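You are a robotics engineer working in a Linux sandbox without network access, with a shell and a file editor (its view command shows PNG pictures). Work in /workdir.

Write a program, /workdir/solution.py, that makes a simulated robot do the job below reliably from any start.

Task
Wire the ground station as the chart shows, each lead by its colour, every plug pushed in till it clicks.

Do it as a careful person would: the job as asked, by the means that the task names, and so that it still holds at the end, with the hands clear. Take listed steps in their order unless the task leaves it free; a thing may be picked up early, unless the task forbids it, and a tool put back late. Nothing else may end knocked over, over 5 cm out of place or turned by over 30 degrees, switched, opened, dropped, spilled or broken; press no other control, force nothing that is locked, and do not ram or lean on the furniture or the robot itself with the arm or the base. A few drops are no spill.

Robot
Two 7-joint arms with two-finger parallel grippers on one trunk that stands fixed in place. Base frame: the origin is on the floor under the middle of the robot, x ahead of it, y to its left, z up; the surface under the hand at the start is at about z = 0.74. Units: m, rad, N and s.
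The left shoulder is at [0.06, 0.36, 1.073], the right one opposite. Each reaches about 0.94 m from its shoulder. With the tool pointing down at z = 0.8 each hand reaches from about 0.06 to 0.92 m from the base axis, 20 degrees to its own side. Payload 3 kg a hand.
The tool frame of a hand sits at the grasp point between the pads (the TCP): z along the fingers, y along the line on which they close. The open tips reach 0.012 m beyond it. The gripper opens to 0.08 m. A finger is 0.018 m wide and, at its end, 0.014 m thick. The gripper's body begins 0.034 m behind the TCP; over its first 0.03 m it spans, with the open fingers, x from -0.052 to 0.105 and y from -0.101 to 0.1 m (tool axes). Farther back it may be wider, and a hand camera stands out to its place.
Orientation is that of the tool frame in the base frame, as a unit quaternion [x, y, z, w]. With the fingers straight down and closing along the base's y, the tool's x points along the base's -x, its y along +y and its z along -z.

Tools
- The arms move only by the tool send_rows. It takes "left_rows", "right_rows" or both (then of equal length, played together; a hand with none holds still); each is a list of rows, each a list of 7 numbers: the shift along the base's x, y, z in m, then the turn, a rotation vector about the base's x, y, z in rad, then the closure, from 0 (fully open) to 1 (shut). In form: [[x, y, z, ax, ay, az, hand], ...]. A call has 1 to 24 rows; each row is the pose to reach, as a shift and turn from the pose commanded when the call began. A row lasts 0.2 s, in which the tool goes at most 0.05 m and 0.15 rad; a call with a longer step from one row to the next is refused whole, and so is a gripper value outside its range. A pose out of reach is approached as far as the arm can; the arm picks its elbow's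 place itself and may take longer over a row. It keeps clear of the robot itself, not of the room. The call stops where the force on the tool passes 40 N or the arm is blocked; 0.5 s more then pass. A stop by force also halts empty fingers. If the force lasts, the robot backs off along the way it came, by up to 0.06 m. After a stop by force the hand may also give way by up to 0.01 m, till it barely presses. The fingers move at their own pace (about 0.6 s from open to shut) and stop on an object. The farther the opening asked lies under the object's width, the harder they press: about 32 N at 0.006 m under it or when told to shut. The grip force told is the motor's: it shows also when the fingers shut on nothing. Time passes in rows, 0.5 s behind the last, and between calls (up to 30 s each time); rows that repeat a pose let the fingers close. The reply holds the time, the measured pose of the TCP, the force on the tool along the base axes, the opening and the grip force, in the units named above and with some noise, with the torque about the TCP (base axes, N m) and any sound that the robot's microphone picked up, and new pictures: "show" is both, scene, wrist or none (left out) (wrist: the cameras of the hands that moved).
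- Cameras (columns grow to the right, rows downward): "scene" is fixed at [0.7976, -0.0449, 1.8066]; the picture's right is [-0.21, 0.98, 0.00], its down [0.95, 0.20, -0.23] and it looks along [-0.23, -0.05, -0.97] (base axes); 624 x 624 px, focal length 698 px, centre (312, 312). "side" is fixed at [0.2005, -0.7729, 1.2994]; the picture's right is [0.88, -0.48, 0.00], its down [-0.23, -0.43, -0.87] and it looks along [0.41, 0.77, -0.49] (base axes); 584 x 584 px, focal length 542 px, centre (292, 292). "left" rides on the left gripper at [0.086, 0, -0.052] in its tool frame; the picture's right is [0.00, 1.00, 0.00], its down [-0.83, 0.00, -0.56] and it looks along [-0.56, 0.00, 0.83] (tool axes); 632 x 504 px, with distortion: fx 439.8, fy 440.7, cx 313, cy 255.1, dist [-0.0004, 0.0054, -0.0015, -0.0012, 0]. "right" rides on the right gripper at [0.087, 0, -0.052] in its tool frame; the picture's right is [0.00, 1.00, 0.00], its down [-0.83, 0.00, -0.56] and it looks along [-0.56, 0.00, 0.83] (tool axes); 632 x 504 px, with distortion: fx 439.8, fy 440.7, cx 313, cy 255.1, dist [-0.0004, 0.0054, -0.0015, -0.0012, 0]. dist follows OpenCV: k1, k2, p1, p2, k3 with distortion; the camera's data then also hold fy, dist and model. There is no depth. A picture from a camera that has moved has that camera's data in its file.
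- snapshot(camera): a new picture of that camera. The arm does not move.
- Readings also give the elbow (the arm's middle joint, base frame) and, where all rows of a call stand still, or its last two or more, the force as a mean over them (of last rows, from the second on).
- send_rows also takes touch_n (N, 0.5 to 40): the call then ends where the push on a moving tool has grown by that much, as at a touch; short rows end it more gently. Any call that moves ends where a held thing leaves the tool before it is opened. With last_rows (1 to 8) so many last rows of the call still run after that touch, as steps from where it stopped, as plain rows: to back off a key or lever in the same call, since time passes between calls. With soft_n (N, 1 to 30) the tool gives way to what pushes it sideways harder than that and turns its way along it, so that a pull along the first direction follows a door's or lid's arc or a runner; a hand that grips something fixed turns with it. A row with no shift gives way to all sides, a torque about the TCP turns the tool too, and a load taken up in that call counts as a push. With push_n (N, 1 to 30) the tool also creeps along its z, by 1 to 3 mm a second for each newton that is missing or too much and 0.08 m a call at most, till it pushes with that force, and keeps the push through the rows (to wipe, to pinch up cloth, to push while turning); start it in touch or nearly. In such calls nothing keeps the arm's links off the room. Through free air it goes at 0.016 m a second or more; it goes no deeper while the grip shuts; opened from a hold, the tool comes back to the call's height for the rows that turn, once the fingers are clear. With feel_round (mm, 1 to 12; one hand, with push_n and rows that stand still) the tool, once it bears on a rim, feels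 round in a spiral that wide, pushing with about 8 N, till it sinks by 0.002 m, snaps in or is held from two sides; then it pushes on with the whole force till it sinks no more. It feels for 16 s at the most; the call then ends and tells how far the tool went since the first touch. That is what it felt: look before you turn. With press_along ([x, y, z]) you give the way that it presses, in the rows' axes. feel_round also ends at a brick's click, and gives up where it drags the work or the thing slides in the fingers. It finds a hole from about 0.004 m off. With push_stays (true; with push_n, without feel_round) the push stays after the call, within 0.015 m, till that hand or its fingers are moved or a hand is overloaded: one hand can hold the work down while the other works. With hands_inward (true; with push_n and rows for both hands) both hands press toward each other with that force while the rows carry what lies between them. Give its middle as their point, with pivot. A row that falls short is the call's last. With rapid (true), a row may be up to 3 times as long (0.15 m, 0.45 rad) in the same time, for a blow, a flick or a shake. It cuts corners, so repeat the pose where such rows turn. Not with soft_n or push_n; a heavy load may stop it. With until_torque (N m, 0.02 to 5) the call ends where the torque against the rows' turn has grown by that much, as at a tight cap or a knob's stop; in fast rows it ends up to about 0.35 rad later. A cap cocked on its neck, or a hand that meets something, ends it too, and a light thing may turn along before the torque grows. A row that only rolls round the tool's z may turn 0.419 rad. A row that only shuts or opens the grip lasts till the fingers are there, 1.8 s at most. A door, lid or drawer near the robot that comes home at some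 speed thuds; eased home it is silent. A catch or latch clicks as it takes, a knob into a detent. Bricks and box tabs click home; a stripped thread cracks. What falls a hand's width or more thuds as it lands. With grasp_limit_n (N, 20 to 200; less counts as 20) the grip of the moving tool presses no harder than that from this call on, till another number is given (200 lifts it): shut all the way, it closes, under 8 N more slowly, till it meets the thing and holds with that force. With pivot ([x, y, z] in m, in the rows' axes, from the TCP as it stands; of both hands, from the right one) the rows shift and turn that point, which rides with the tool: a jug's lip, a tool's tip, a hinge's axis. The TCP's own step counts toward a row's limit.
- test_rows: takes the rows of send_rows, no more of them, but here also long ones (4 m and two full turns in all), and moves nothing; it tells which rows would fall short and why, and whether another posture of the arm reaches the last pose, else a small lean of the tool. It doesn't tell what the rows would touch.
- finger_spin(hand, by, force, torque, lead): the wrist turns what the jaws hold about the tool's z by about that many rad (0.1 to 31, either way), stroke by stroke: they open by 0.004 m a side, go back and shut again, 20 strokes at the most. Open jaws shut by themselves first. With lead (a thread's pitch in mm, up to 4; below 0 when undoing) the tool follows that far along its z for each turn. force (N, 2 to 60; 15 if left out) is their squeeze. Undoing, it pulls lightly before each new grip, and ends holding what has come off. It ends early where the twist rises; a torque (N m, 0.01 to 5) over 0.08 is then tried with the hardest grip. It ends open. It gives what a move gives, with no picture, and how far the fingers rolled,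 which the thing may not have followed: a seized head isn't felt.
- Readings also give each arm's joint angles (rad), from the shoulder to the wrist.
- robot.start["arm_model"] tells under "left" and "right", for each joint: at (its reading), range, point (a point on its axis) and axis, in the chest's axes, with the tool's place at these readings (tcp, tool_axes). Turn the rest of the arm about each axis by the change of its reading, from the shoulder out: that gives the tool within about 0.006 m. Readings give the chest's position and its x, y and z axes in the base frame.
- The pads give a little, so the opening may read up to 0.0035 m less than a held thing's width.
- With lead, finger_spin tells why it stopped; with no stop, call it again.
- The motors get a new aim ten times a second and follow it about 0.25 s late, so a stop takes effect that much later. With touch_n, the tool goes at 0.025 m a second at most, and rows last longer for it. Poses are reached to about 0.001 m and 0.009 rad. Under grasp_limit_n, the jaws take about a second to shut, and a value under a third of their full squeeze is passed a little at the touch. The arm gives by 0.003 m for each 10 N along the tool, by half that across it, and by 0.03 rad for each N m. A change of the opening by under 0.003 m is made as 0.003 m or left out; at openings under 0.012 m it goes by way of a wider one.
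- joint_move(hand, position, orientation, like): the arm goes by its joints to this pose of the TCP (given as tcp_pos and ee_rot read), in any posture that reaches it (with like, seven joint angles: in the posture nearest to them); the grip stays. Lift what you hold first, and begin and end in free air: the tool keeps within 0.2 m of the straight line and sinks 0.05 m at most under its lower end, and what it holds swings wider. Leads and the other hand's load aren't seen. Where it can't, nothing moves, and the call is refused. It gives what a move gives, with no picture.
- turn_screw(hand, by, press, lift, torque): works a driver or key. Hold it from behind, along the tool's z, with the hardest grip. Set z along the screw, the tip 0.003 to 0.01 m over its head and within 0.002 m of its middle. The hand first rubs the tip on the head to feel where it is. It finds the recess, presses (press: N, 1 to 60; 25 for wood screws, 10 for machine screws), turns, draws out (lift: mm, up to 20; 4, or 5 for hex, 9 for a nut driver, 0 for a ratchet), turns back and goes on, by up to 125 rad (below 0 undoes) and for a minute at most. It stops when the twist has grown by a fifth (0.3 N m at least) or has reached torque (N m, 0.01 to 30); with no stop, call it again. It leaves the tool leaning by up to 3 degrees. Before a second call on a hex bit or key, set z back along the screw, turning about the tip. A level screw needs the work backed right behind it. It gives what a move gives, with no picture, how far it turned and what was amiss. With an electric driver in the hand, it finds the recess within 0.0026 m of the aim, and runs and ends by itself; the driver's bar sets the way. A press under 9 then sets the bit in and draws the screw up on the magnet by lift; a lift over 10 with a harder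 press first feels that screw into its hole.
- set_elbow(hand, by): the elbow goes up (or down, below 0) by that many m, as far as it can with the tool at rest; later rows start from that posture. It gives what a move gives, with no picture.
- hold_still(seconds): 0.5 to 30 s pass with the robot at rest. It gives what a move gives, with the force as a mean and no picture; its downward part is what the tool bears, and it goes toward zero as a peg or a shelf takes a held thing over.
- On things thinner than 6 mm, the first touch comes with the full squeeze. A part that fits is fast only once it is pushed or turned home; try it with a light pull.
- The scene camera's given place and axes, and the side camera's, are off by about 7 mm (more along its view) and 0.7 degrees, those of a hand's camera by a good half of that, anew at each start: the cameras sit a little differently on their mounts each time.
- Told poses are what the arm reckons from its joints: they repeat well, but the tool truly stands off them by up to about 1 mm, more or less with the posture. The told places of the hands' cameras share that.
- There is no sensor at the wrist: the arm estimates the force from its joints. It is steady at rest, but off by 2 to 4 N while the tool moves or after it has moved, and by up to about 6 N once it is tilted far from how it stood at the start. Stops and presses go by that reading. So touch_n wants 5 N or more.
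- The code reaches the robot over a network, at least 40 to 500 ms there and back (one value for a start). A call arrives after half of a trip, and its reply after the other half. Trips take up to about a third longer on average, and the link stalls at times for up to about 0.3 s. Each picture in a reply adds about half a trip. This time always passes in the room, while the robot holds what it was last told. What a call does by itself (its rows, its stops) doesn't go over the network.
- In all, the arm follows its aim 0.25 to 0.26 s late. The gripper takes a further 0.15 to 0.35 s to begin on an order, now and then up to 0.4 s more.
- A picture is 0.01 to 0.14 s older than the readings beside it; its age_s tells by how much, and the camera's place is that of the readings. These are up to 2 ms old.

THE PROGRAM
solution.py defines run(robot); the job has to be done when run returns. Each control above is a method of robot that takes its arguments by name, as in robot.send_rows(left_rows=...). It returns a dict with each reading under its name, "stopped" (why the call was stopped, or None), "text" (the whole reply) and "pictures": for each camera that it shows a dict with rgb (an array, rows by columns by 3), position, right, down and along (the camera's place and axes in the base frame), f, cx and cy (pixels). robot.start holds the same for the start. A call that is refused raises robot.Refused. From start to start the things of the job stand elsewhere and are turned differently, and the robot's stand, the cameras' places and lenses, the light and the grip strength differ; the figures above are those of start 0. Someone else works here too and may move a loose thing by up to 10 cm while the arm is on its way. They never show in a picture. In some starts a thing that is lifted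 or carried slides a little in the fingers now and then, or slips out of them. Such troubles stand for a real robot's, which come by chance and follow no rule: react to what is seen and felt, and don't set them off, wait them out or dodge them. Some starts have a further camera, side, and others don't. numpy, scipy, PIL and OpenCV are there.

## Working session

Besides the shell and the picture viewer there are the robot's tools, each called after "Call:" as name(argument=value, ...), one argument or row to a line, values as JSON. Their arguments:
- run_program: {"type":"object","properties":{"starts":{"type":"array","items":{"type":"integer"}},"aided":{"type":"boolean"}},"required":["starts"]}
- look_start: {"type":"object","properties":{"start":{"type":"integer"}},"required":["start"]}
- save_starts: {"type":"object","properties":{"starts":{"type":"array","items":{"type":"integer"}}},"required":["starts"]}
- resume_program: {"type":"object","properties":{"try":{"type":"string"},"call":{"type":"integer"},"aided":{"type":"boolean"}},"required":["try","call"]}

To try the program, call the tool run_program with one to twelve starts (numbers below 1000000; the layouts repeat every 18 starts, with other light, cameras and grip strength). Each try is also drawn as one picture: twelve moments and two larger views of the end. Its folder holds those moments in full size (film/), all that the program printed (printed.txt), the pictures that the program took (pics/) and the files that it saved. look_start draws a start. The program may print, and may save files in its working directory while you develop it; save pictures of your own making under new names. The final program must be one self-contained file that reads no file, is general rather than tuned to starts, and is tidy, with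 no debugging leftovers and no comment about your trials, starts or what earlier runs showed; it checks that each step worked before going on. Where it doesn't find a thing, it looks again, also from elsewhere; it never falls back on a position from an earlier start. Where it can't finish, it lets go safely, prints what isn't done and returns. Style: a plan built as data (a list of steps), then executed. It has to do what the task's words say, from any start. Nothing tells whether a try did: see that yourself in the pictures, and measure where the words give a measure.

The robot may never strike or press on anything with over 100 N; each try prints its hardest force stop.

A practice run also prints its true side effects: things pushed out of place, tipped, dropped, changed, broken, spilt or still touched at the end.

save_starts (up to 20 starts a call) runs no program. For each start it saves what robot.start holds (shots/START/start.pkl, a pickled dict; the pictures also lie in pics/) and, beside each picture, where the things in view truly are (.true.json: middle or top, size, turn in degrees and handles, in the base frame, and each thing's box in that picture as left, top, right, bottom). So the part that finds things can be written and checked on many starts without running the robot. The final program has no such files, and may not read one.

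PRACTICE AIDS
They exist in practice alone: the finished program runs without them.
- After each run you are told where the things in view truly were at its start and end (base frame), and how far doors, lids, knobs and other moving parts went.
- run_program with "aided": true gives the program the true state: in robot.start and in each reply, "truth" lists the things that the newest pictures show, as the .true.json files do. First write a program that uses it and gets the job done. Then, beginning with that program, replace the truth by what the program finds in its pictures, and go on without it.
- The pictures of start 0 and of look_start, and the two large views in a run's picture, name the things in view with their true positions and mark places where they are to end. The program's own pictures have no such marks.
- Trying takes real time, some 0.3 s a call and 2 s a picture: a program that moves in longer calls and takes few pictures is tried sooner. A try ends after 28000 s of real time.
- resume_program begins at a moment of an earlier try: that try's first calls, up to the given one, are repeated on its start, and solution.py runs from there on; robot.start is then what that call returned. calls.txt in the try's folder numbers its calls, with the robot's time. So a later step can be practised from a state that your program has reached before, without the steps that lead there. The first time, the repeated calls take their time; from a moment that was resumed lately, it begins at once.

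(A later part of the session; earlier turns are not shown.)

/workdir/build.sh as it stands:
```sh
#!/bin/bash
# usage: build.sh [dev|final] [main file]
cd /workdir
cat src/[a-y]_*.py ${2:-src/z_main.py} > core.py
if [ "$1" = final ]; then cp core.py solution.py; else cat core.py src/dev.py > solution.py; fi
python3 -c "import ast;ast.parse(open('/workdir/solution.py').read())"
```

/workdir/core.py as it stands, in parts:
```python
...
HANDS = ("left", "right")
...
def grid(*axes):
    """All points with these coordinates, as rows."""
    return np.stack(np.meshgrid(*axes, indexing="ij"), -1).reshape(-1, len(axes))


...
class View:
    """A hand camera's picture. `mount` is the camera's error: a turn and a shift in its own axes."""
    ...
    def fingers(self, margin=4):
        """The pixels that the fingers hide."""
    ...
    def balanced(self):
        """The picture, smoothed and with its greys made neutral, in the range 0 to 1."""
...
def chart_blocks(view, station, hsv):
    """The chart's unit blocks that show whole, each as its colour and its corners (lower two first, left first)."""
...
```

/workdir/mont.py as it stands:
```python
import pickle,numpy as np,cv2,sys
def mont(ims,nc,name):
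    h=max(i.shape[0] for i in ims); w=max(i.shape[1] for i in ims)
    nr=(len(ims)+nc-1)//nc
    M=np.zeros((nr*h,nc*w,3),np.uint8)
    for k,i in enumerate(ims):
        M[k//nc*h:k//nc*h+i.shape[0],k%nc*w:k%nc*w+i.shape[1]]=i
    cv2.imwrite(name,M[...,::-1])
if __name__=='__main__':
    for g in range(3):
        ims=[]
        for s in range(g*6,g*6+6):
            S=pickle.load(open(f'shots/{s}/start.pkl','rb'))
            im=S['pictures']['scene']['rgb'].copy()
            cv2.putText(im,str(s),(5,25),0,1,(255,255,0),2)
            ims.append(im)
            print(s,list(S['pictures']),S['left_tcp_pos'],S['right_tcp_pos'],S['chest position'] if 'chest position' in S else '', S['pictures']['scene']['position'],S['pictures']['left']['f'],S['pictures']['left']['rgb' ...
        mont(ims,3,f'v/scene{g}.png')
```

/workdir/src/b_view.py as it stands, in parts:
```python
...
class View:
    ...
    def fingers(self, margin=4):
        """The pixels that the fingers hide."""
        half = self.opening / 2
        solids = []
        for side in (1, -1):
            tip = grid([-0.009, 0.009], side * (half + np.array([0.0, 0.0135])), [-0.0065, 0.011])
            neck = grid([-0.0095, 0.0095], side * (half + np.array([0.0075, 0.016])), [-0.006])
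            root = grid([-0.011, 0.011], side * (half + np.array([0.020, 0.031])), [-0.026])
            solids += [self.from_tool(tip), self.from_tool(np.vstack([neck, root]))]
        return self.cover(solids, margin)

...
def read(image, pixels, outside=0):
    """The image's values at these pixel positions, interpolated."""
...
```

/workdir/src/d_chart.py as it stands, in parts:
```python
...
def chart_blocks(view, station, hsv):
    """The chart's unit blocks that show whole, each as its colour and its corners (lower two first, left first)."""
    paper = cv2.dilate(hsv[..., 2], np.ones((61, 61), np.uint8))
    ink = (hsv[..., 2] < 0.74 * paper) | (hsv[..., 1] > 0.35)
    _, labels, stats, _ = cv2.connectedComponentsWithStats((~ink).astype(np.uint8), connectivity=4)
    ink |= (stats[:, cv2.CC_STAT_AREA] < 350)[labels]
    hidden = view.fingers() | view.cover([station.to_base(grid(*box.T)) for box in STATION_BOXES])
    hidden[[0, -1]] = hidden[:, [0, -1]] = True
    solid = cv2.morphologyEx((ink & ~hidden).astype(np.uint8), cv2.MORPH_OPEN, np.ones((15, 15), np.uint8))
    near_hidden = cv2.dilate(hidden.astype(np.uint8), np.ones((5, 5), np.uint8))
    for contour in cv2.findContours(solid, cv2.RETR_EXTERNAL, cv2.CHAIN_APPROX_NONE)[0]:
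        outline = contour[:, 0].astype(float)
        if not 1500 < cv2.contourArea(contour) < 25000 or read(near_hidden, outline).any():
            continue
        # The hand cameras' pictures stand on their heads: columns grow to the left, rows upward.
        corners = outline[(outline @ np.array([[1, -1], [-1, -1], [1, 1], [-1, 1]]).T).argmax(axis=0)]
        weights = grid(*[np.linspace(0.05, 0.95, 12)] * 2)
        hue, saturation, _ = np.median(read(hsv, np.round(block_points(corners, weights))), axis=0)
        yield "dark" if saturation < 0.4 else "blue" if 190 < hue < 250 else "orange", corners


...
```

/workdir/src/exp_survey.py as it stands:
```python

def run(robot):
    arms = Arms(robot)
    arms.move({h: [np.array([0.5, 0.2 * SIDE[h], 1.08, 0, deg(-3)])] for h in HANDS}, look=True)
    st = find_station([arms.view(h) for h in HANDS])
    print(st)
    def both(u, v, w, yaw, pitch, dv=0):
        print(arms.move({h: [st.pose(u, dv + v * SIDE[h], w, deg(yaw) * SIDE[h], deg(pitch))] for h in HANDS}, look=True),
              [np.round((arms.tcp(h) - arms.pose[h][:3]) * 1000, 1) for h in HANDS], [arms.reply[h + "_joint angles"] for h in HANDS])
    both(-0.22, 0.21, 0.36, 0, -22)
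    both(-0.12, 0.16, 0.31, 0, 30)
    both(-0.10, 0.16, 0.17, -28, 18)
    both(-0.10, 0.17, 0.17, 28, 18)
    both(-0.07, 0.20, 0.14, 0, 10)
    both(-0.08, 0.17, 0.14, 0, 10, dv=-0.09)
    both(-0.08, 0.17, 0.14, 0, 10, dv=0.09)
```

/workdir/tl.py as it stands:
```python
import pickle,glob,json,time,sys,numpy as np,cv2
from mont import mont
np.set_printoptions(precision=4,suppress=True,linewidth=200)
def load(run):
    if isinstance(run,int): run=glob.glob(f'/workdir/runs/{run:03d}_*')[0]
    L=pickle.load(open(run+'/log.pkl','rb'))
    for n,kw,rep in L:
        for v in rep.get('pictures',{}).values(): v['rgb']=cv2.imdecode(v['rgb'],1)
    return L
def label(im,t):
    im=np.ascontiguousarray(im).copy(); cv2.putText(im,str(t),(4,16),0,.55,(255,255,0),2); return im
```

View /workdir/v/w.png

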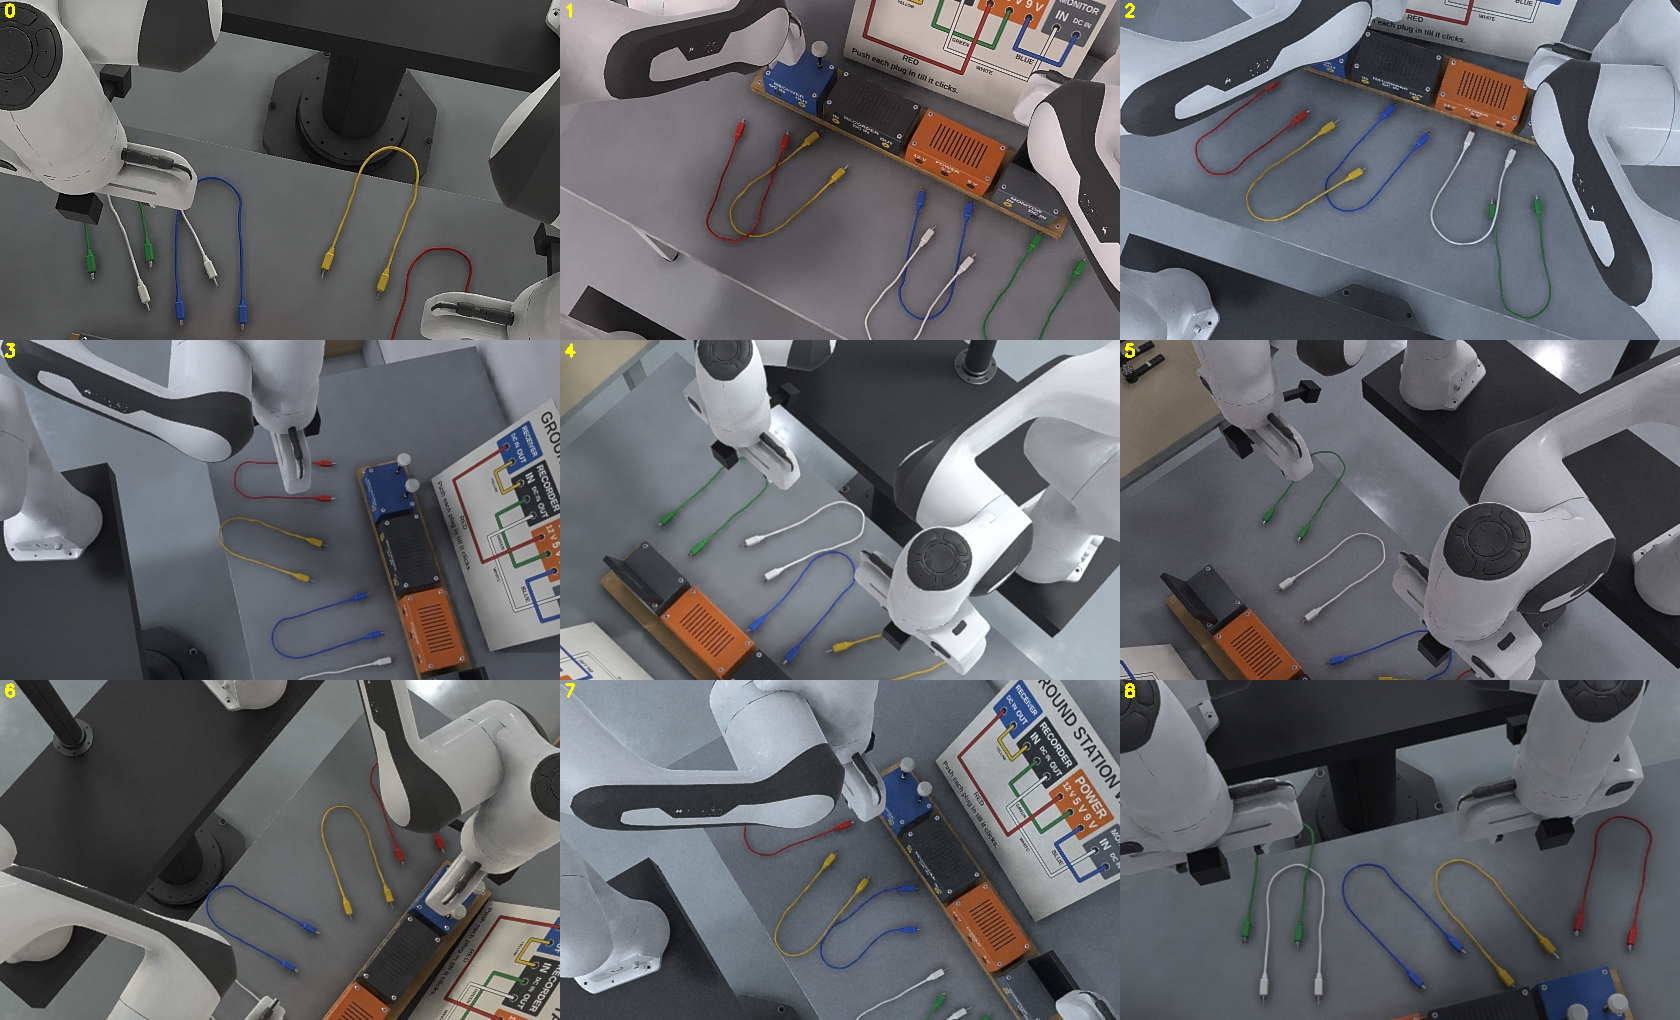

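```bash
cd /workdir && cat > m4.py <<'E'
from tl import *
ims=[]
for s in (1,2,9):
    L=load(f'runs/005_start{s}')
    for i in (2,):
        for h in ('left','right'):
            ims.append(label(L[i][2]['pictures'][h]['rgb'][::-1,::-1],f'{s} {i} {h}'))
mont(ims,2,'v/w.png')
L=pickle.load(open('runs/004_start0/log.pkl','rb'))
ims=[]
for t,r in L:
    if isinstance(t,str) and t in('lpre','llow','llift','lnear','lhome','rpre','rlift','rnear','rup') and r.get('pictures'):
        h='left' if t[0]=='l' else 'right'
        ims.append(label(np.asarray(r['pictures'][h]['rgb'])[::-1,::-1],t))
mont(ims,3,'v/w2.png')
print([ (t, list(r.get('pictures',{}))) for t,r in L])
E
python3 m4.py
```

```text
[('start', ['scene', 'right', 'left', 'side']), ('lpre', ['left']), ('llow', ['left']), ('lshut', ['left']), ('llift', ['left']), ('lfar', ['scene', 'left']), ('lnear', ['left']), ('loff4,0', []), ('lpush', ['left']), ('loff0,4', []), ('lpush', ['left']), ('loff3,0', []), ('lpush', ['left']), ('loff0,3', []), ('lpush', ['left']), ('loff0,-3', []), ('lpush', ['left']), ('loff2,0', []), ('lpush', ['left']), ('lin0', []), ('lin1', []), ('lin2', []), ('lin3', []), ('lin4', []), ('lin5', []), ('lin6', []), ('lin7', []), ('lin8', []), ('lin9', []), ('lhome', ['left']), ('lopen', ['left']), ('lup', ['left']), ('lback', ['scene', 'left']), ('rpre', ['right']), ('rlow', ['right']), ('rshut', ['right']), ('rlift', ['right']), ('rfar', ['scene', 'right']), ('rnear', ['right']), ('roff4,0', []), ('rpush', ['right']), ('roff0,4', []), ('rpush', ['right']), ('roff3,0', []), ('rpush', ['right']), ('roff0,3', []), ('rpush', ['right']), ('roff0,-3', []), ('rpush', ['right']), ('roff2,0', []), ('rpush', ['right']), ('roff-2,0', []), ('rpush', ['right']), ('roff0,2', []), ('rpush', ['right']), ('roff0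,-2', []), ('rpush', ['right']), ('roff1,0', []), ('rpush', ['right']), ('roff0,0', []), ('rpush', ['right']), ('rin0', []), ('rin1', []), ('rin2', []), ('rin3', []), ('rin4', []), ('rin5', []), ('rin6', []), ('rin7', []), ('rin8', []), ('rin9', []), ('rhome', ['right']), ('ropen', ['right']), ('rup', ['right']), ('rback', ['scene', 'right'])]
```

View /workdir/v/w.png

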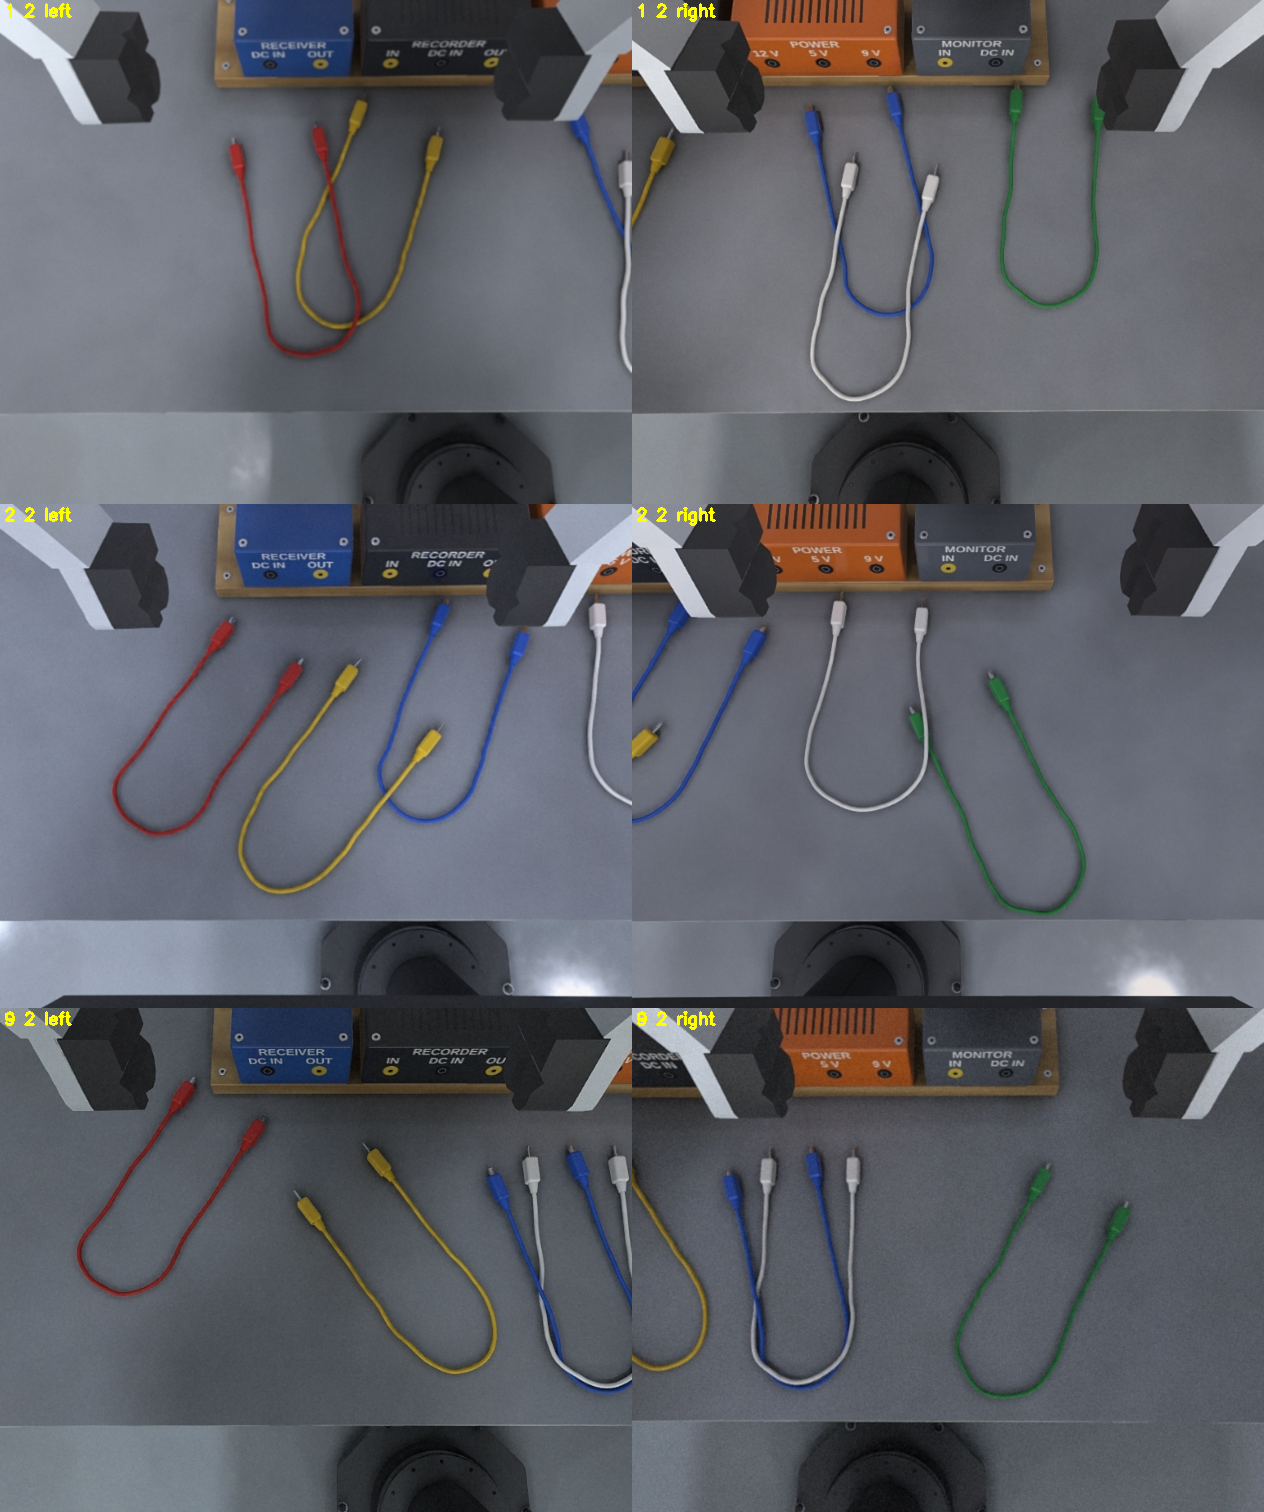

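View /workdir/v/w2.png

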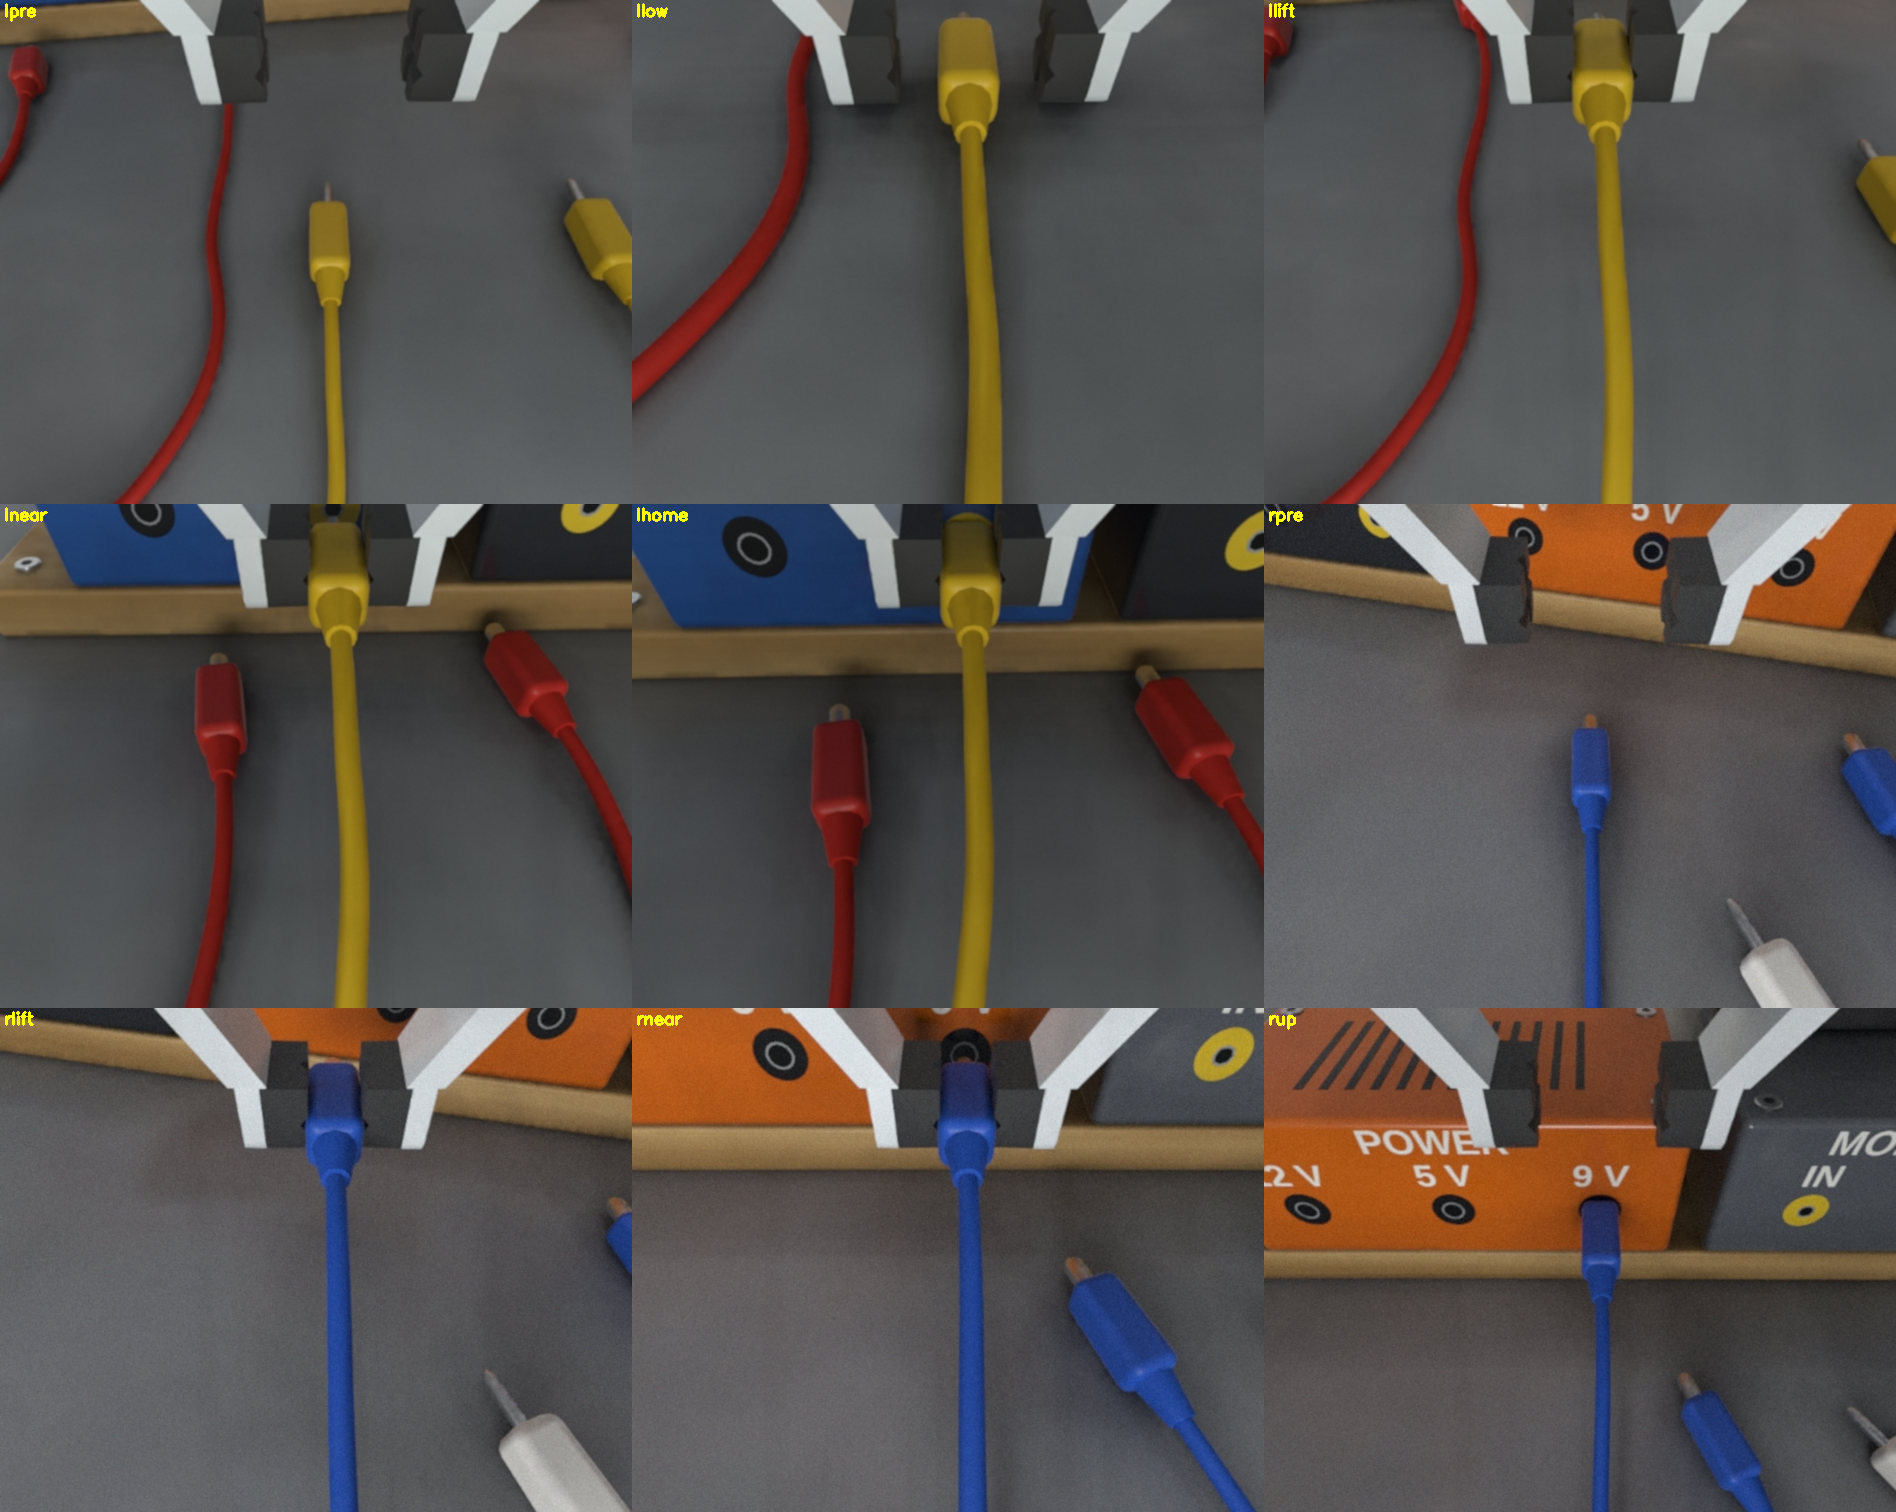

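```bash
cd /workdir && cat > m4.py <<'E'
from tl import *
from core import *
D=pickle.load(open('cal.pkl','rb'))
ims=[]
for s in (1,7,13):
    L=load(f'runs/005_start{s}')
    for h in HANDS:
        v=View(L[3][2],h,D[s,h][0]); im=v.rgb.copy()
        f=v.fingers(); e=f^cv2.erode(f.astype(np.uint8),np.ones((3,3),np.uint8)).astype(bool); im[e]=(255,0,255)
        for c,k in chart_blocks(v,D[s,'left'][1],cv2.cvtColor(v.balanced(),cv2.COLOR_RGB2HSV)):
            cv2.polylines(im,[k[[0,1,3,2]].astype(np.int32)],True,(0,255,0),1)
        ims.append(label(im[::-1,::-1],f'{s} {h}'))
mont(ims,2,'v/w.png')
E
python3 m4.py
```

```text
(no output)
```

View /workdir/v/w.png

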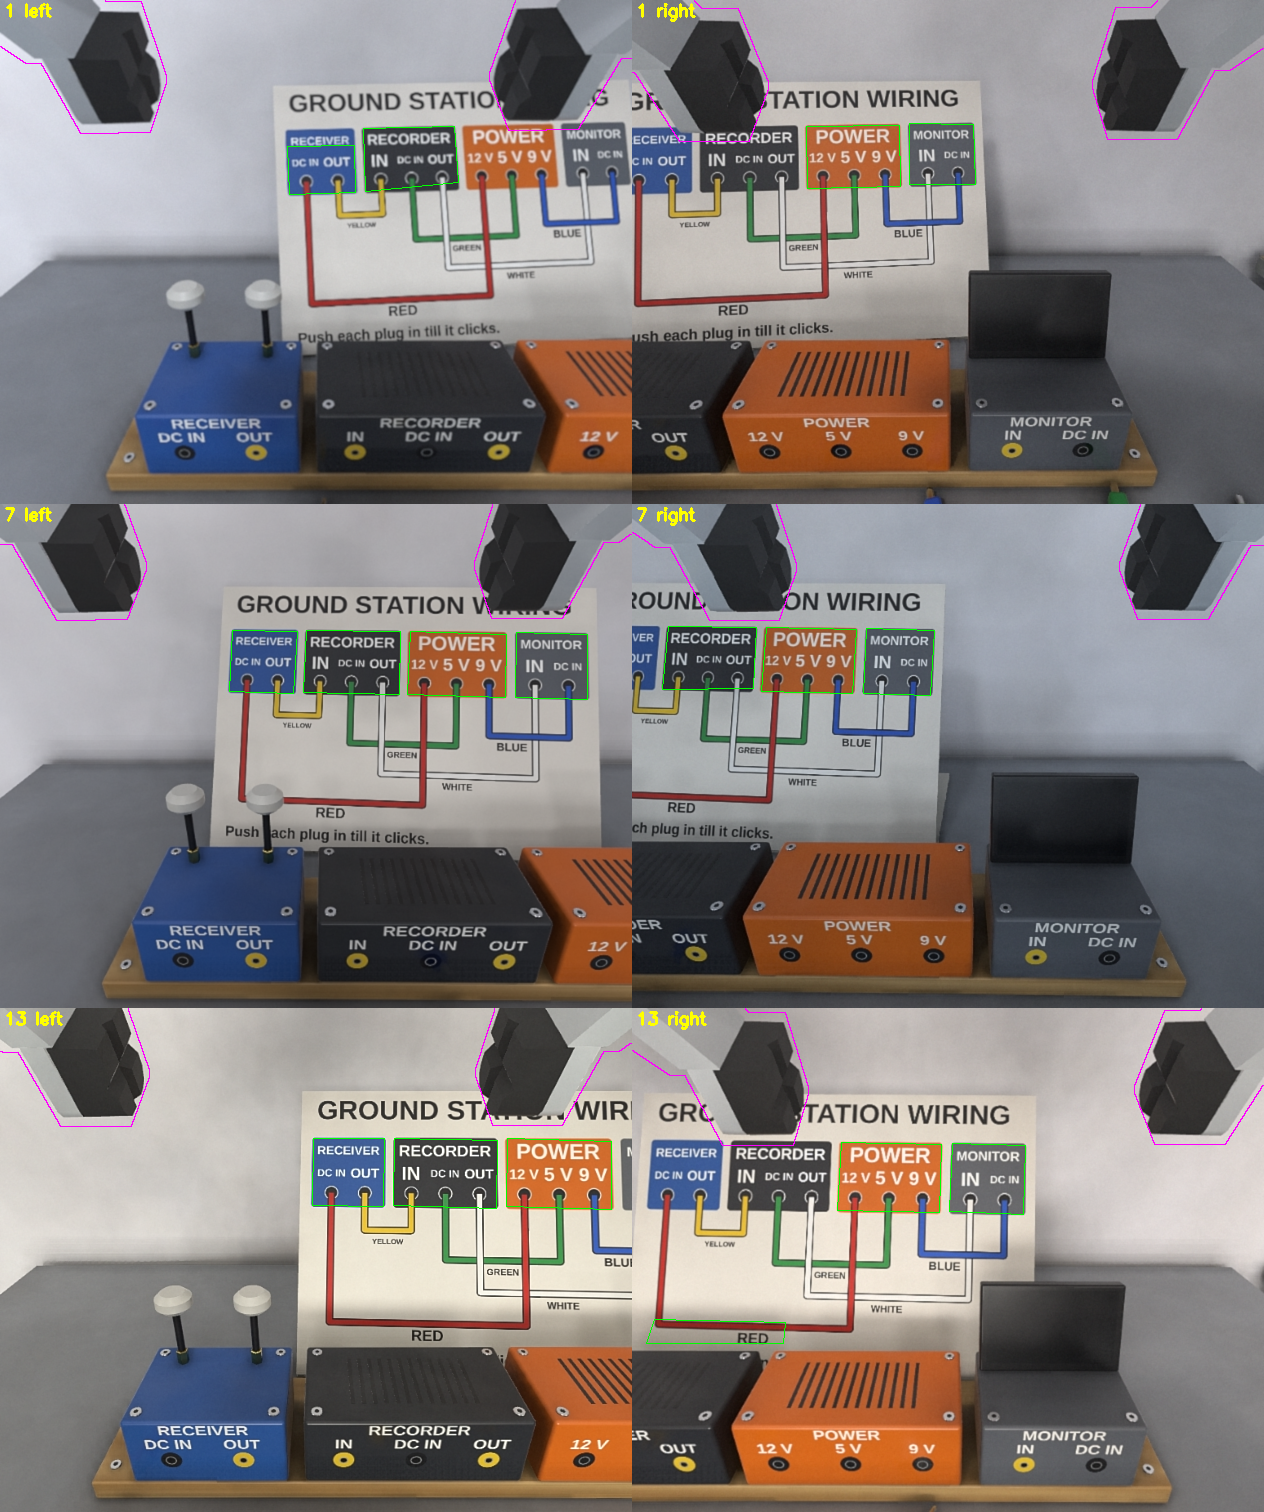

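```bash
cd /workdir && python3 - <<'E'
import re
p='src/d_chart.py'; s=open(p).read()
s=s.replace("""        outline = contour[:, 0].astype(float)
        if not 1500 < cv2.contourArea(contour) < 25000 or read(near_hidden, outline).any():
            continue
        # The hand cameras' pictures stand on their heads: columns grow to the left, rows upward.
        corners = outline[(outline @ np.array([[1, -1], [-1, -1], [1, 1], [-1, 1]]).T).argmax(axis=0)]
""","""        if not 1500 < cv2.contourArea(contour) < 25000 or read(near_hidden, contour[:, 0]).any():
            continue
        box = cv2.boxPoints(cv2.minAreaRect(contour))
        # The hand cameras' pictures stand on their heads: columns grow to the left, rows upward.
        corners = box[(box @ np.array([[1, -1], [-1, -1], [1, 1], [-1, 1]]).T).argmax(axis=0)]
""")
open(p,'w').write(s)
p='src/b_view.py'; s=open(p).read()
s=s.replace("root = grid([-0.011, 0.011], side * (half + np.array([0.020, 0.031])), [-0.026])","root = grid([-0.011, 0.012], side * (half + np.array([0.020, 0.037])), [-0.026])")
s=s.replace("neck = grid([-0.0095, 0.0095], side * (half + np.array([0.0075, 0.016])), [-0.006])","neck = grid([-0.0095, 0.0095], side * (half + np.array([0.0075, 0.018])), [-0.005])")
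open(p,'w').write(s)
E
./build.sh dev src/exp_survey.py && python3 t2.py | head -10
cat > m4.py <<'E'
from tl import *
L=pickle.load(open('runs/004_start0/log.pkl','rb'))
ims=[]
for t,r in L:
    if t in('lpre','llow','llift','rpre','rlift','rnear'):
        h='left' if t[0]=='l' else 'right'
        im=np.asarray(r['pictures'][h]['rgb'])[::-1,::-1]
        r0=170 if 'pre' in t else 0
        ims.append(label(cv2.resize(im[r0:r0+200,255:415],None,fx=4,fy=4,interpolation=cv2.INTER_CUBIC),t))
mont(ims,3,'v/w.png')
for t,r in L:
    if t[1:3]=='in' or t[1:] in ('near','home'):
        h='left' if t[0]=='l' else 'right'
        print(t,r[h+'_tcp_pos'],r[h+'_force'],r.get(h+'_mean force'),r.get('heard'),r['stopped'])
print(L[20][1]['text'])
E
python3 m4.py
```

```text
1 ryygwrgbwb [[('dark', 'ygw'), ('blue', 'ry')], [('dark', 'wb'), ('orange', 'rgb')]]
2 ryygwrgbwb [[('dark', 'ygw'), ('blue', 'ry')], [('dark', 'wb'), ('orange', 'rgb'), ('dark', 'ygw')]]
3 ryygwrgbwb [[('dark', 'wb'), ('orange', 'rgb'), ('dark', 'ygw'), ('blue', 'ry')], [('dark', 'wb'), ('orange', 'rgb'), ('dark', 'ygw')]]
4 ryygwrgbwb [[('blue', 'ry')], [('dark', 'wb'), ('orange', 'rgb'), ('blue', 'ry'), ('dark', 'ygw')]]
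7 ryygwrgbwb [[('blue', 'ry'), ('dark', 'ygw'), ('orange', 'rgb'), ('dark', 'wb')], [('dark', 'ygw'), ('orange', 'rgb'), ('dark', 'wb')]]
9 ryygwrgbwb [[('orange', 'rgb'), ('dark', 'wb'), ('blue', 'ry'), ('dark', 'ygw')], [('orange', 'rgb'), ('dark', 'wb')]]
10 ryygwrgbwb [[('blue', 'ry'), ('dark', 'ygw'), ('orange', 'rgb'), ('dark', 'wb')], [('dark', 'wb'), ('orange', 'rgb')]]
13 ryygwrgbwb [[('blue', 'ry'), ('dark', 'ygw'), ('orange', 'rgb')], [('orange', 'rgb'), ('dark', 'wb'), ('dark', '-')]]
15 ryygwrgbwb [[('blue', 'ry'), ('dark', 'ygw'), ('orange', 'rgb'), ('dark', 'wb')], [('dark', 'ygw'), ('orange', 'rgb'), ('dark', 'wb')]]
17 ryygwrgbwb [[('orange', 'rgb'), ('dark', 'wb'), ('blue', 'ry'), ('dark', 'ygw')], [('dark', 'wb'), ('orange', 'rgb'), ('dark', 'ygw')]]
lnear [0.7028, 0.1697, 0.7902] [-0.1, 0.3, 0.1] None None None
lin0 [0.7172, 0.1695, 0.79] [-1.4, -3.0, 0.7] [-1.52, -3.0, 0.64] None None
lin1 [0.7188, 0.1696, 0.7898] [-2.7, -3.6, 0.9] [-2.69, -3.56, 0.79] None None
lin2 [0.7192, 0.1696, 0.7898] [-4.6, -3.0, 1.5] [-4.33, -3.06, 1.46] None None
lin3 [0.7198, 0.1696, 0.7899] [-6.9, -2.9, 2.4] [-6.85, -3.01, 2.38] None None
lin4 [0.7205, 0.1698, 0.7901] [-9.7, -3.0, 3.4] [-9.65, -3.08, 3.36] None None
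lin5 [0.7212, 0.1694, 0.79] [-12.8, -2.8, 4.3] [-12.76, -2.83, 4.29] None None
lin6 [0.7245, 0.1696, 0.7899] [-8.4, -2.0, 2.3] [-8.8, -1.97, 2.4] snap None
lin7 [0.7254, 0.1694, 0.79] [-8.9, -2.6, 2.3] [-8.83, -2.71, 2.2] None None
lin8 [0.7255, 0.1694, 0.79] [-14.1, -2.5, 3.9] [-14.1, -2.36, 3.82] None None
lin9 [0.7255, 0.1693, 0.79] [-18.1, -0.4, 5.1] [-18.1, -0.55, 5.08] None None
lhome [0.7255, 0.1694, 0.7899] [-11.1, -2.2, 2.8] None None None
rnear [0.7064, -0.1787, 0.7909] [0.2, -0.1, -3.2] None None None
rin0 [0.7146, -0.1764, 0.7919] [-6.5, -1.4, -0.3] [-6.28, -1.36, -0.33] None None
rin1 [0.7146, -0.1764, 0.7917] [-10.0, -0.9, 0.6] [-9.99, -0.86, 0.59] None None
rin2 [0.7164, -0.1787, 0.7894] [-4.9, -3.5, -2.2] [-6.55, -3.22, -1.8] None None
rin3 [0.7176, -0.1788, 0.7895] [-8.5, -5.2, -2.3] [-8.36, -5.17, -2.09] None None
rin4 [0.7186, -0.1787, 0.7893] [-9.3, -4.3, -1.0] [-9.32, -4.25, -0.93] None None
rin5 [0.7191, -0.1787, 0.7894] [-12.2, -4.1, -2.4] [-12.17, -4.09, -2.42] None None
rin6 [0.7202, -0.1787, 0.7892] [-15.0, -5.6, 0.3] [-15.2, -5.59, 0.29] None None
rin7 [0.7239, -0.1788, 0.7893] [-9.5, -4.9, 0.3] [-9.6, -5.01, 0.25] snap None
rin8 [0.7241, -0.1789, 0.7893] [-13.6, -5.0, 1.2] [-13.6, -5.04, 1.32] None None
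rin9 [0.7242, -0.1789, 0.7894] [-17.3, -5.8, 2.3] [-17.33, -5.78, 2.35] None None
rhome [0.7242, -0.1788, 0.7893] [-10.6, -5.8, 0.5] None None None
time_s: 38.4
left_tcp_pos: [0.7188, 0.1696, 0.7898]
left_ee_rot: [0.004, 0.999, 0.0, 0.043]
left_force: [-2.7, -3.6, 0.9]
left_mean force: [-2.69, -3.56, 0.79]
left_moment: [-0.09, 0.15, -0.05]
left_width: 0.0116
left_finger_force: 31.3
left_joint angles: [0.223, 0.777, 0.066, 1.703, -0.124, 0.585, 0.36]
left_elbow: [0.332, 0.293, 1.2412]
right_tcp_pos: [0.6013, -0.2703, 1.0941]
right_ee_rot: [0.001, 1.0, 0.0, 0.0]
right_force: [-0.3, -0.5, -1.4]
right_mean force: [-0.32, -0.48, -1.39]
right_moment: [0.07, -0.09, -0.05]
right_width: 0.08
right_finger_force: 0.1
right_joint angles: [0.098, -0.014, 0.066, 2.025, 0.0, 1.131, 0.166]
right_elbow: [0.137, -0.3471, 1.39]
left joints allow a turn about the tool's z of: [4.538, -2.269]
chest position: [-0.0002, -0.0001, 1.0732]
chest axes: [[1.0, 0.0, 0.0001], [0.0, 1.0, 0.0001], [-0.0001, -0.0001, 1.0]]
```

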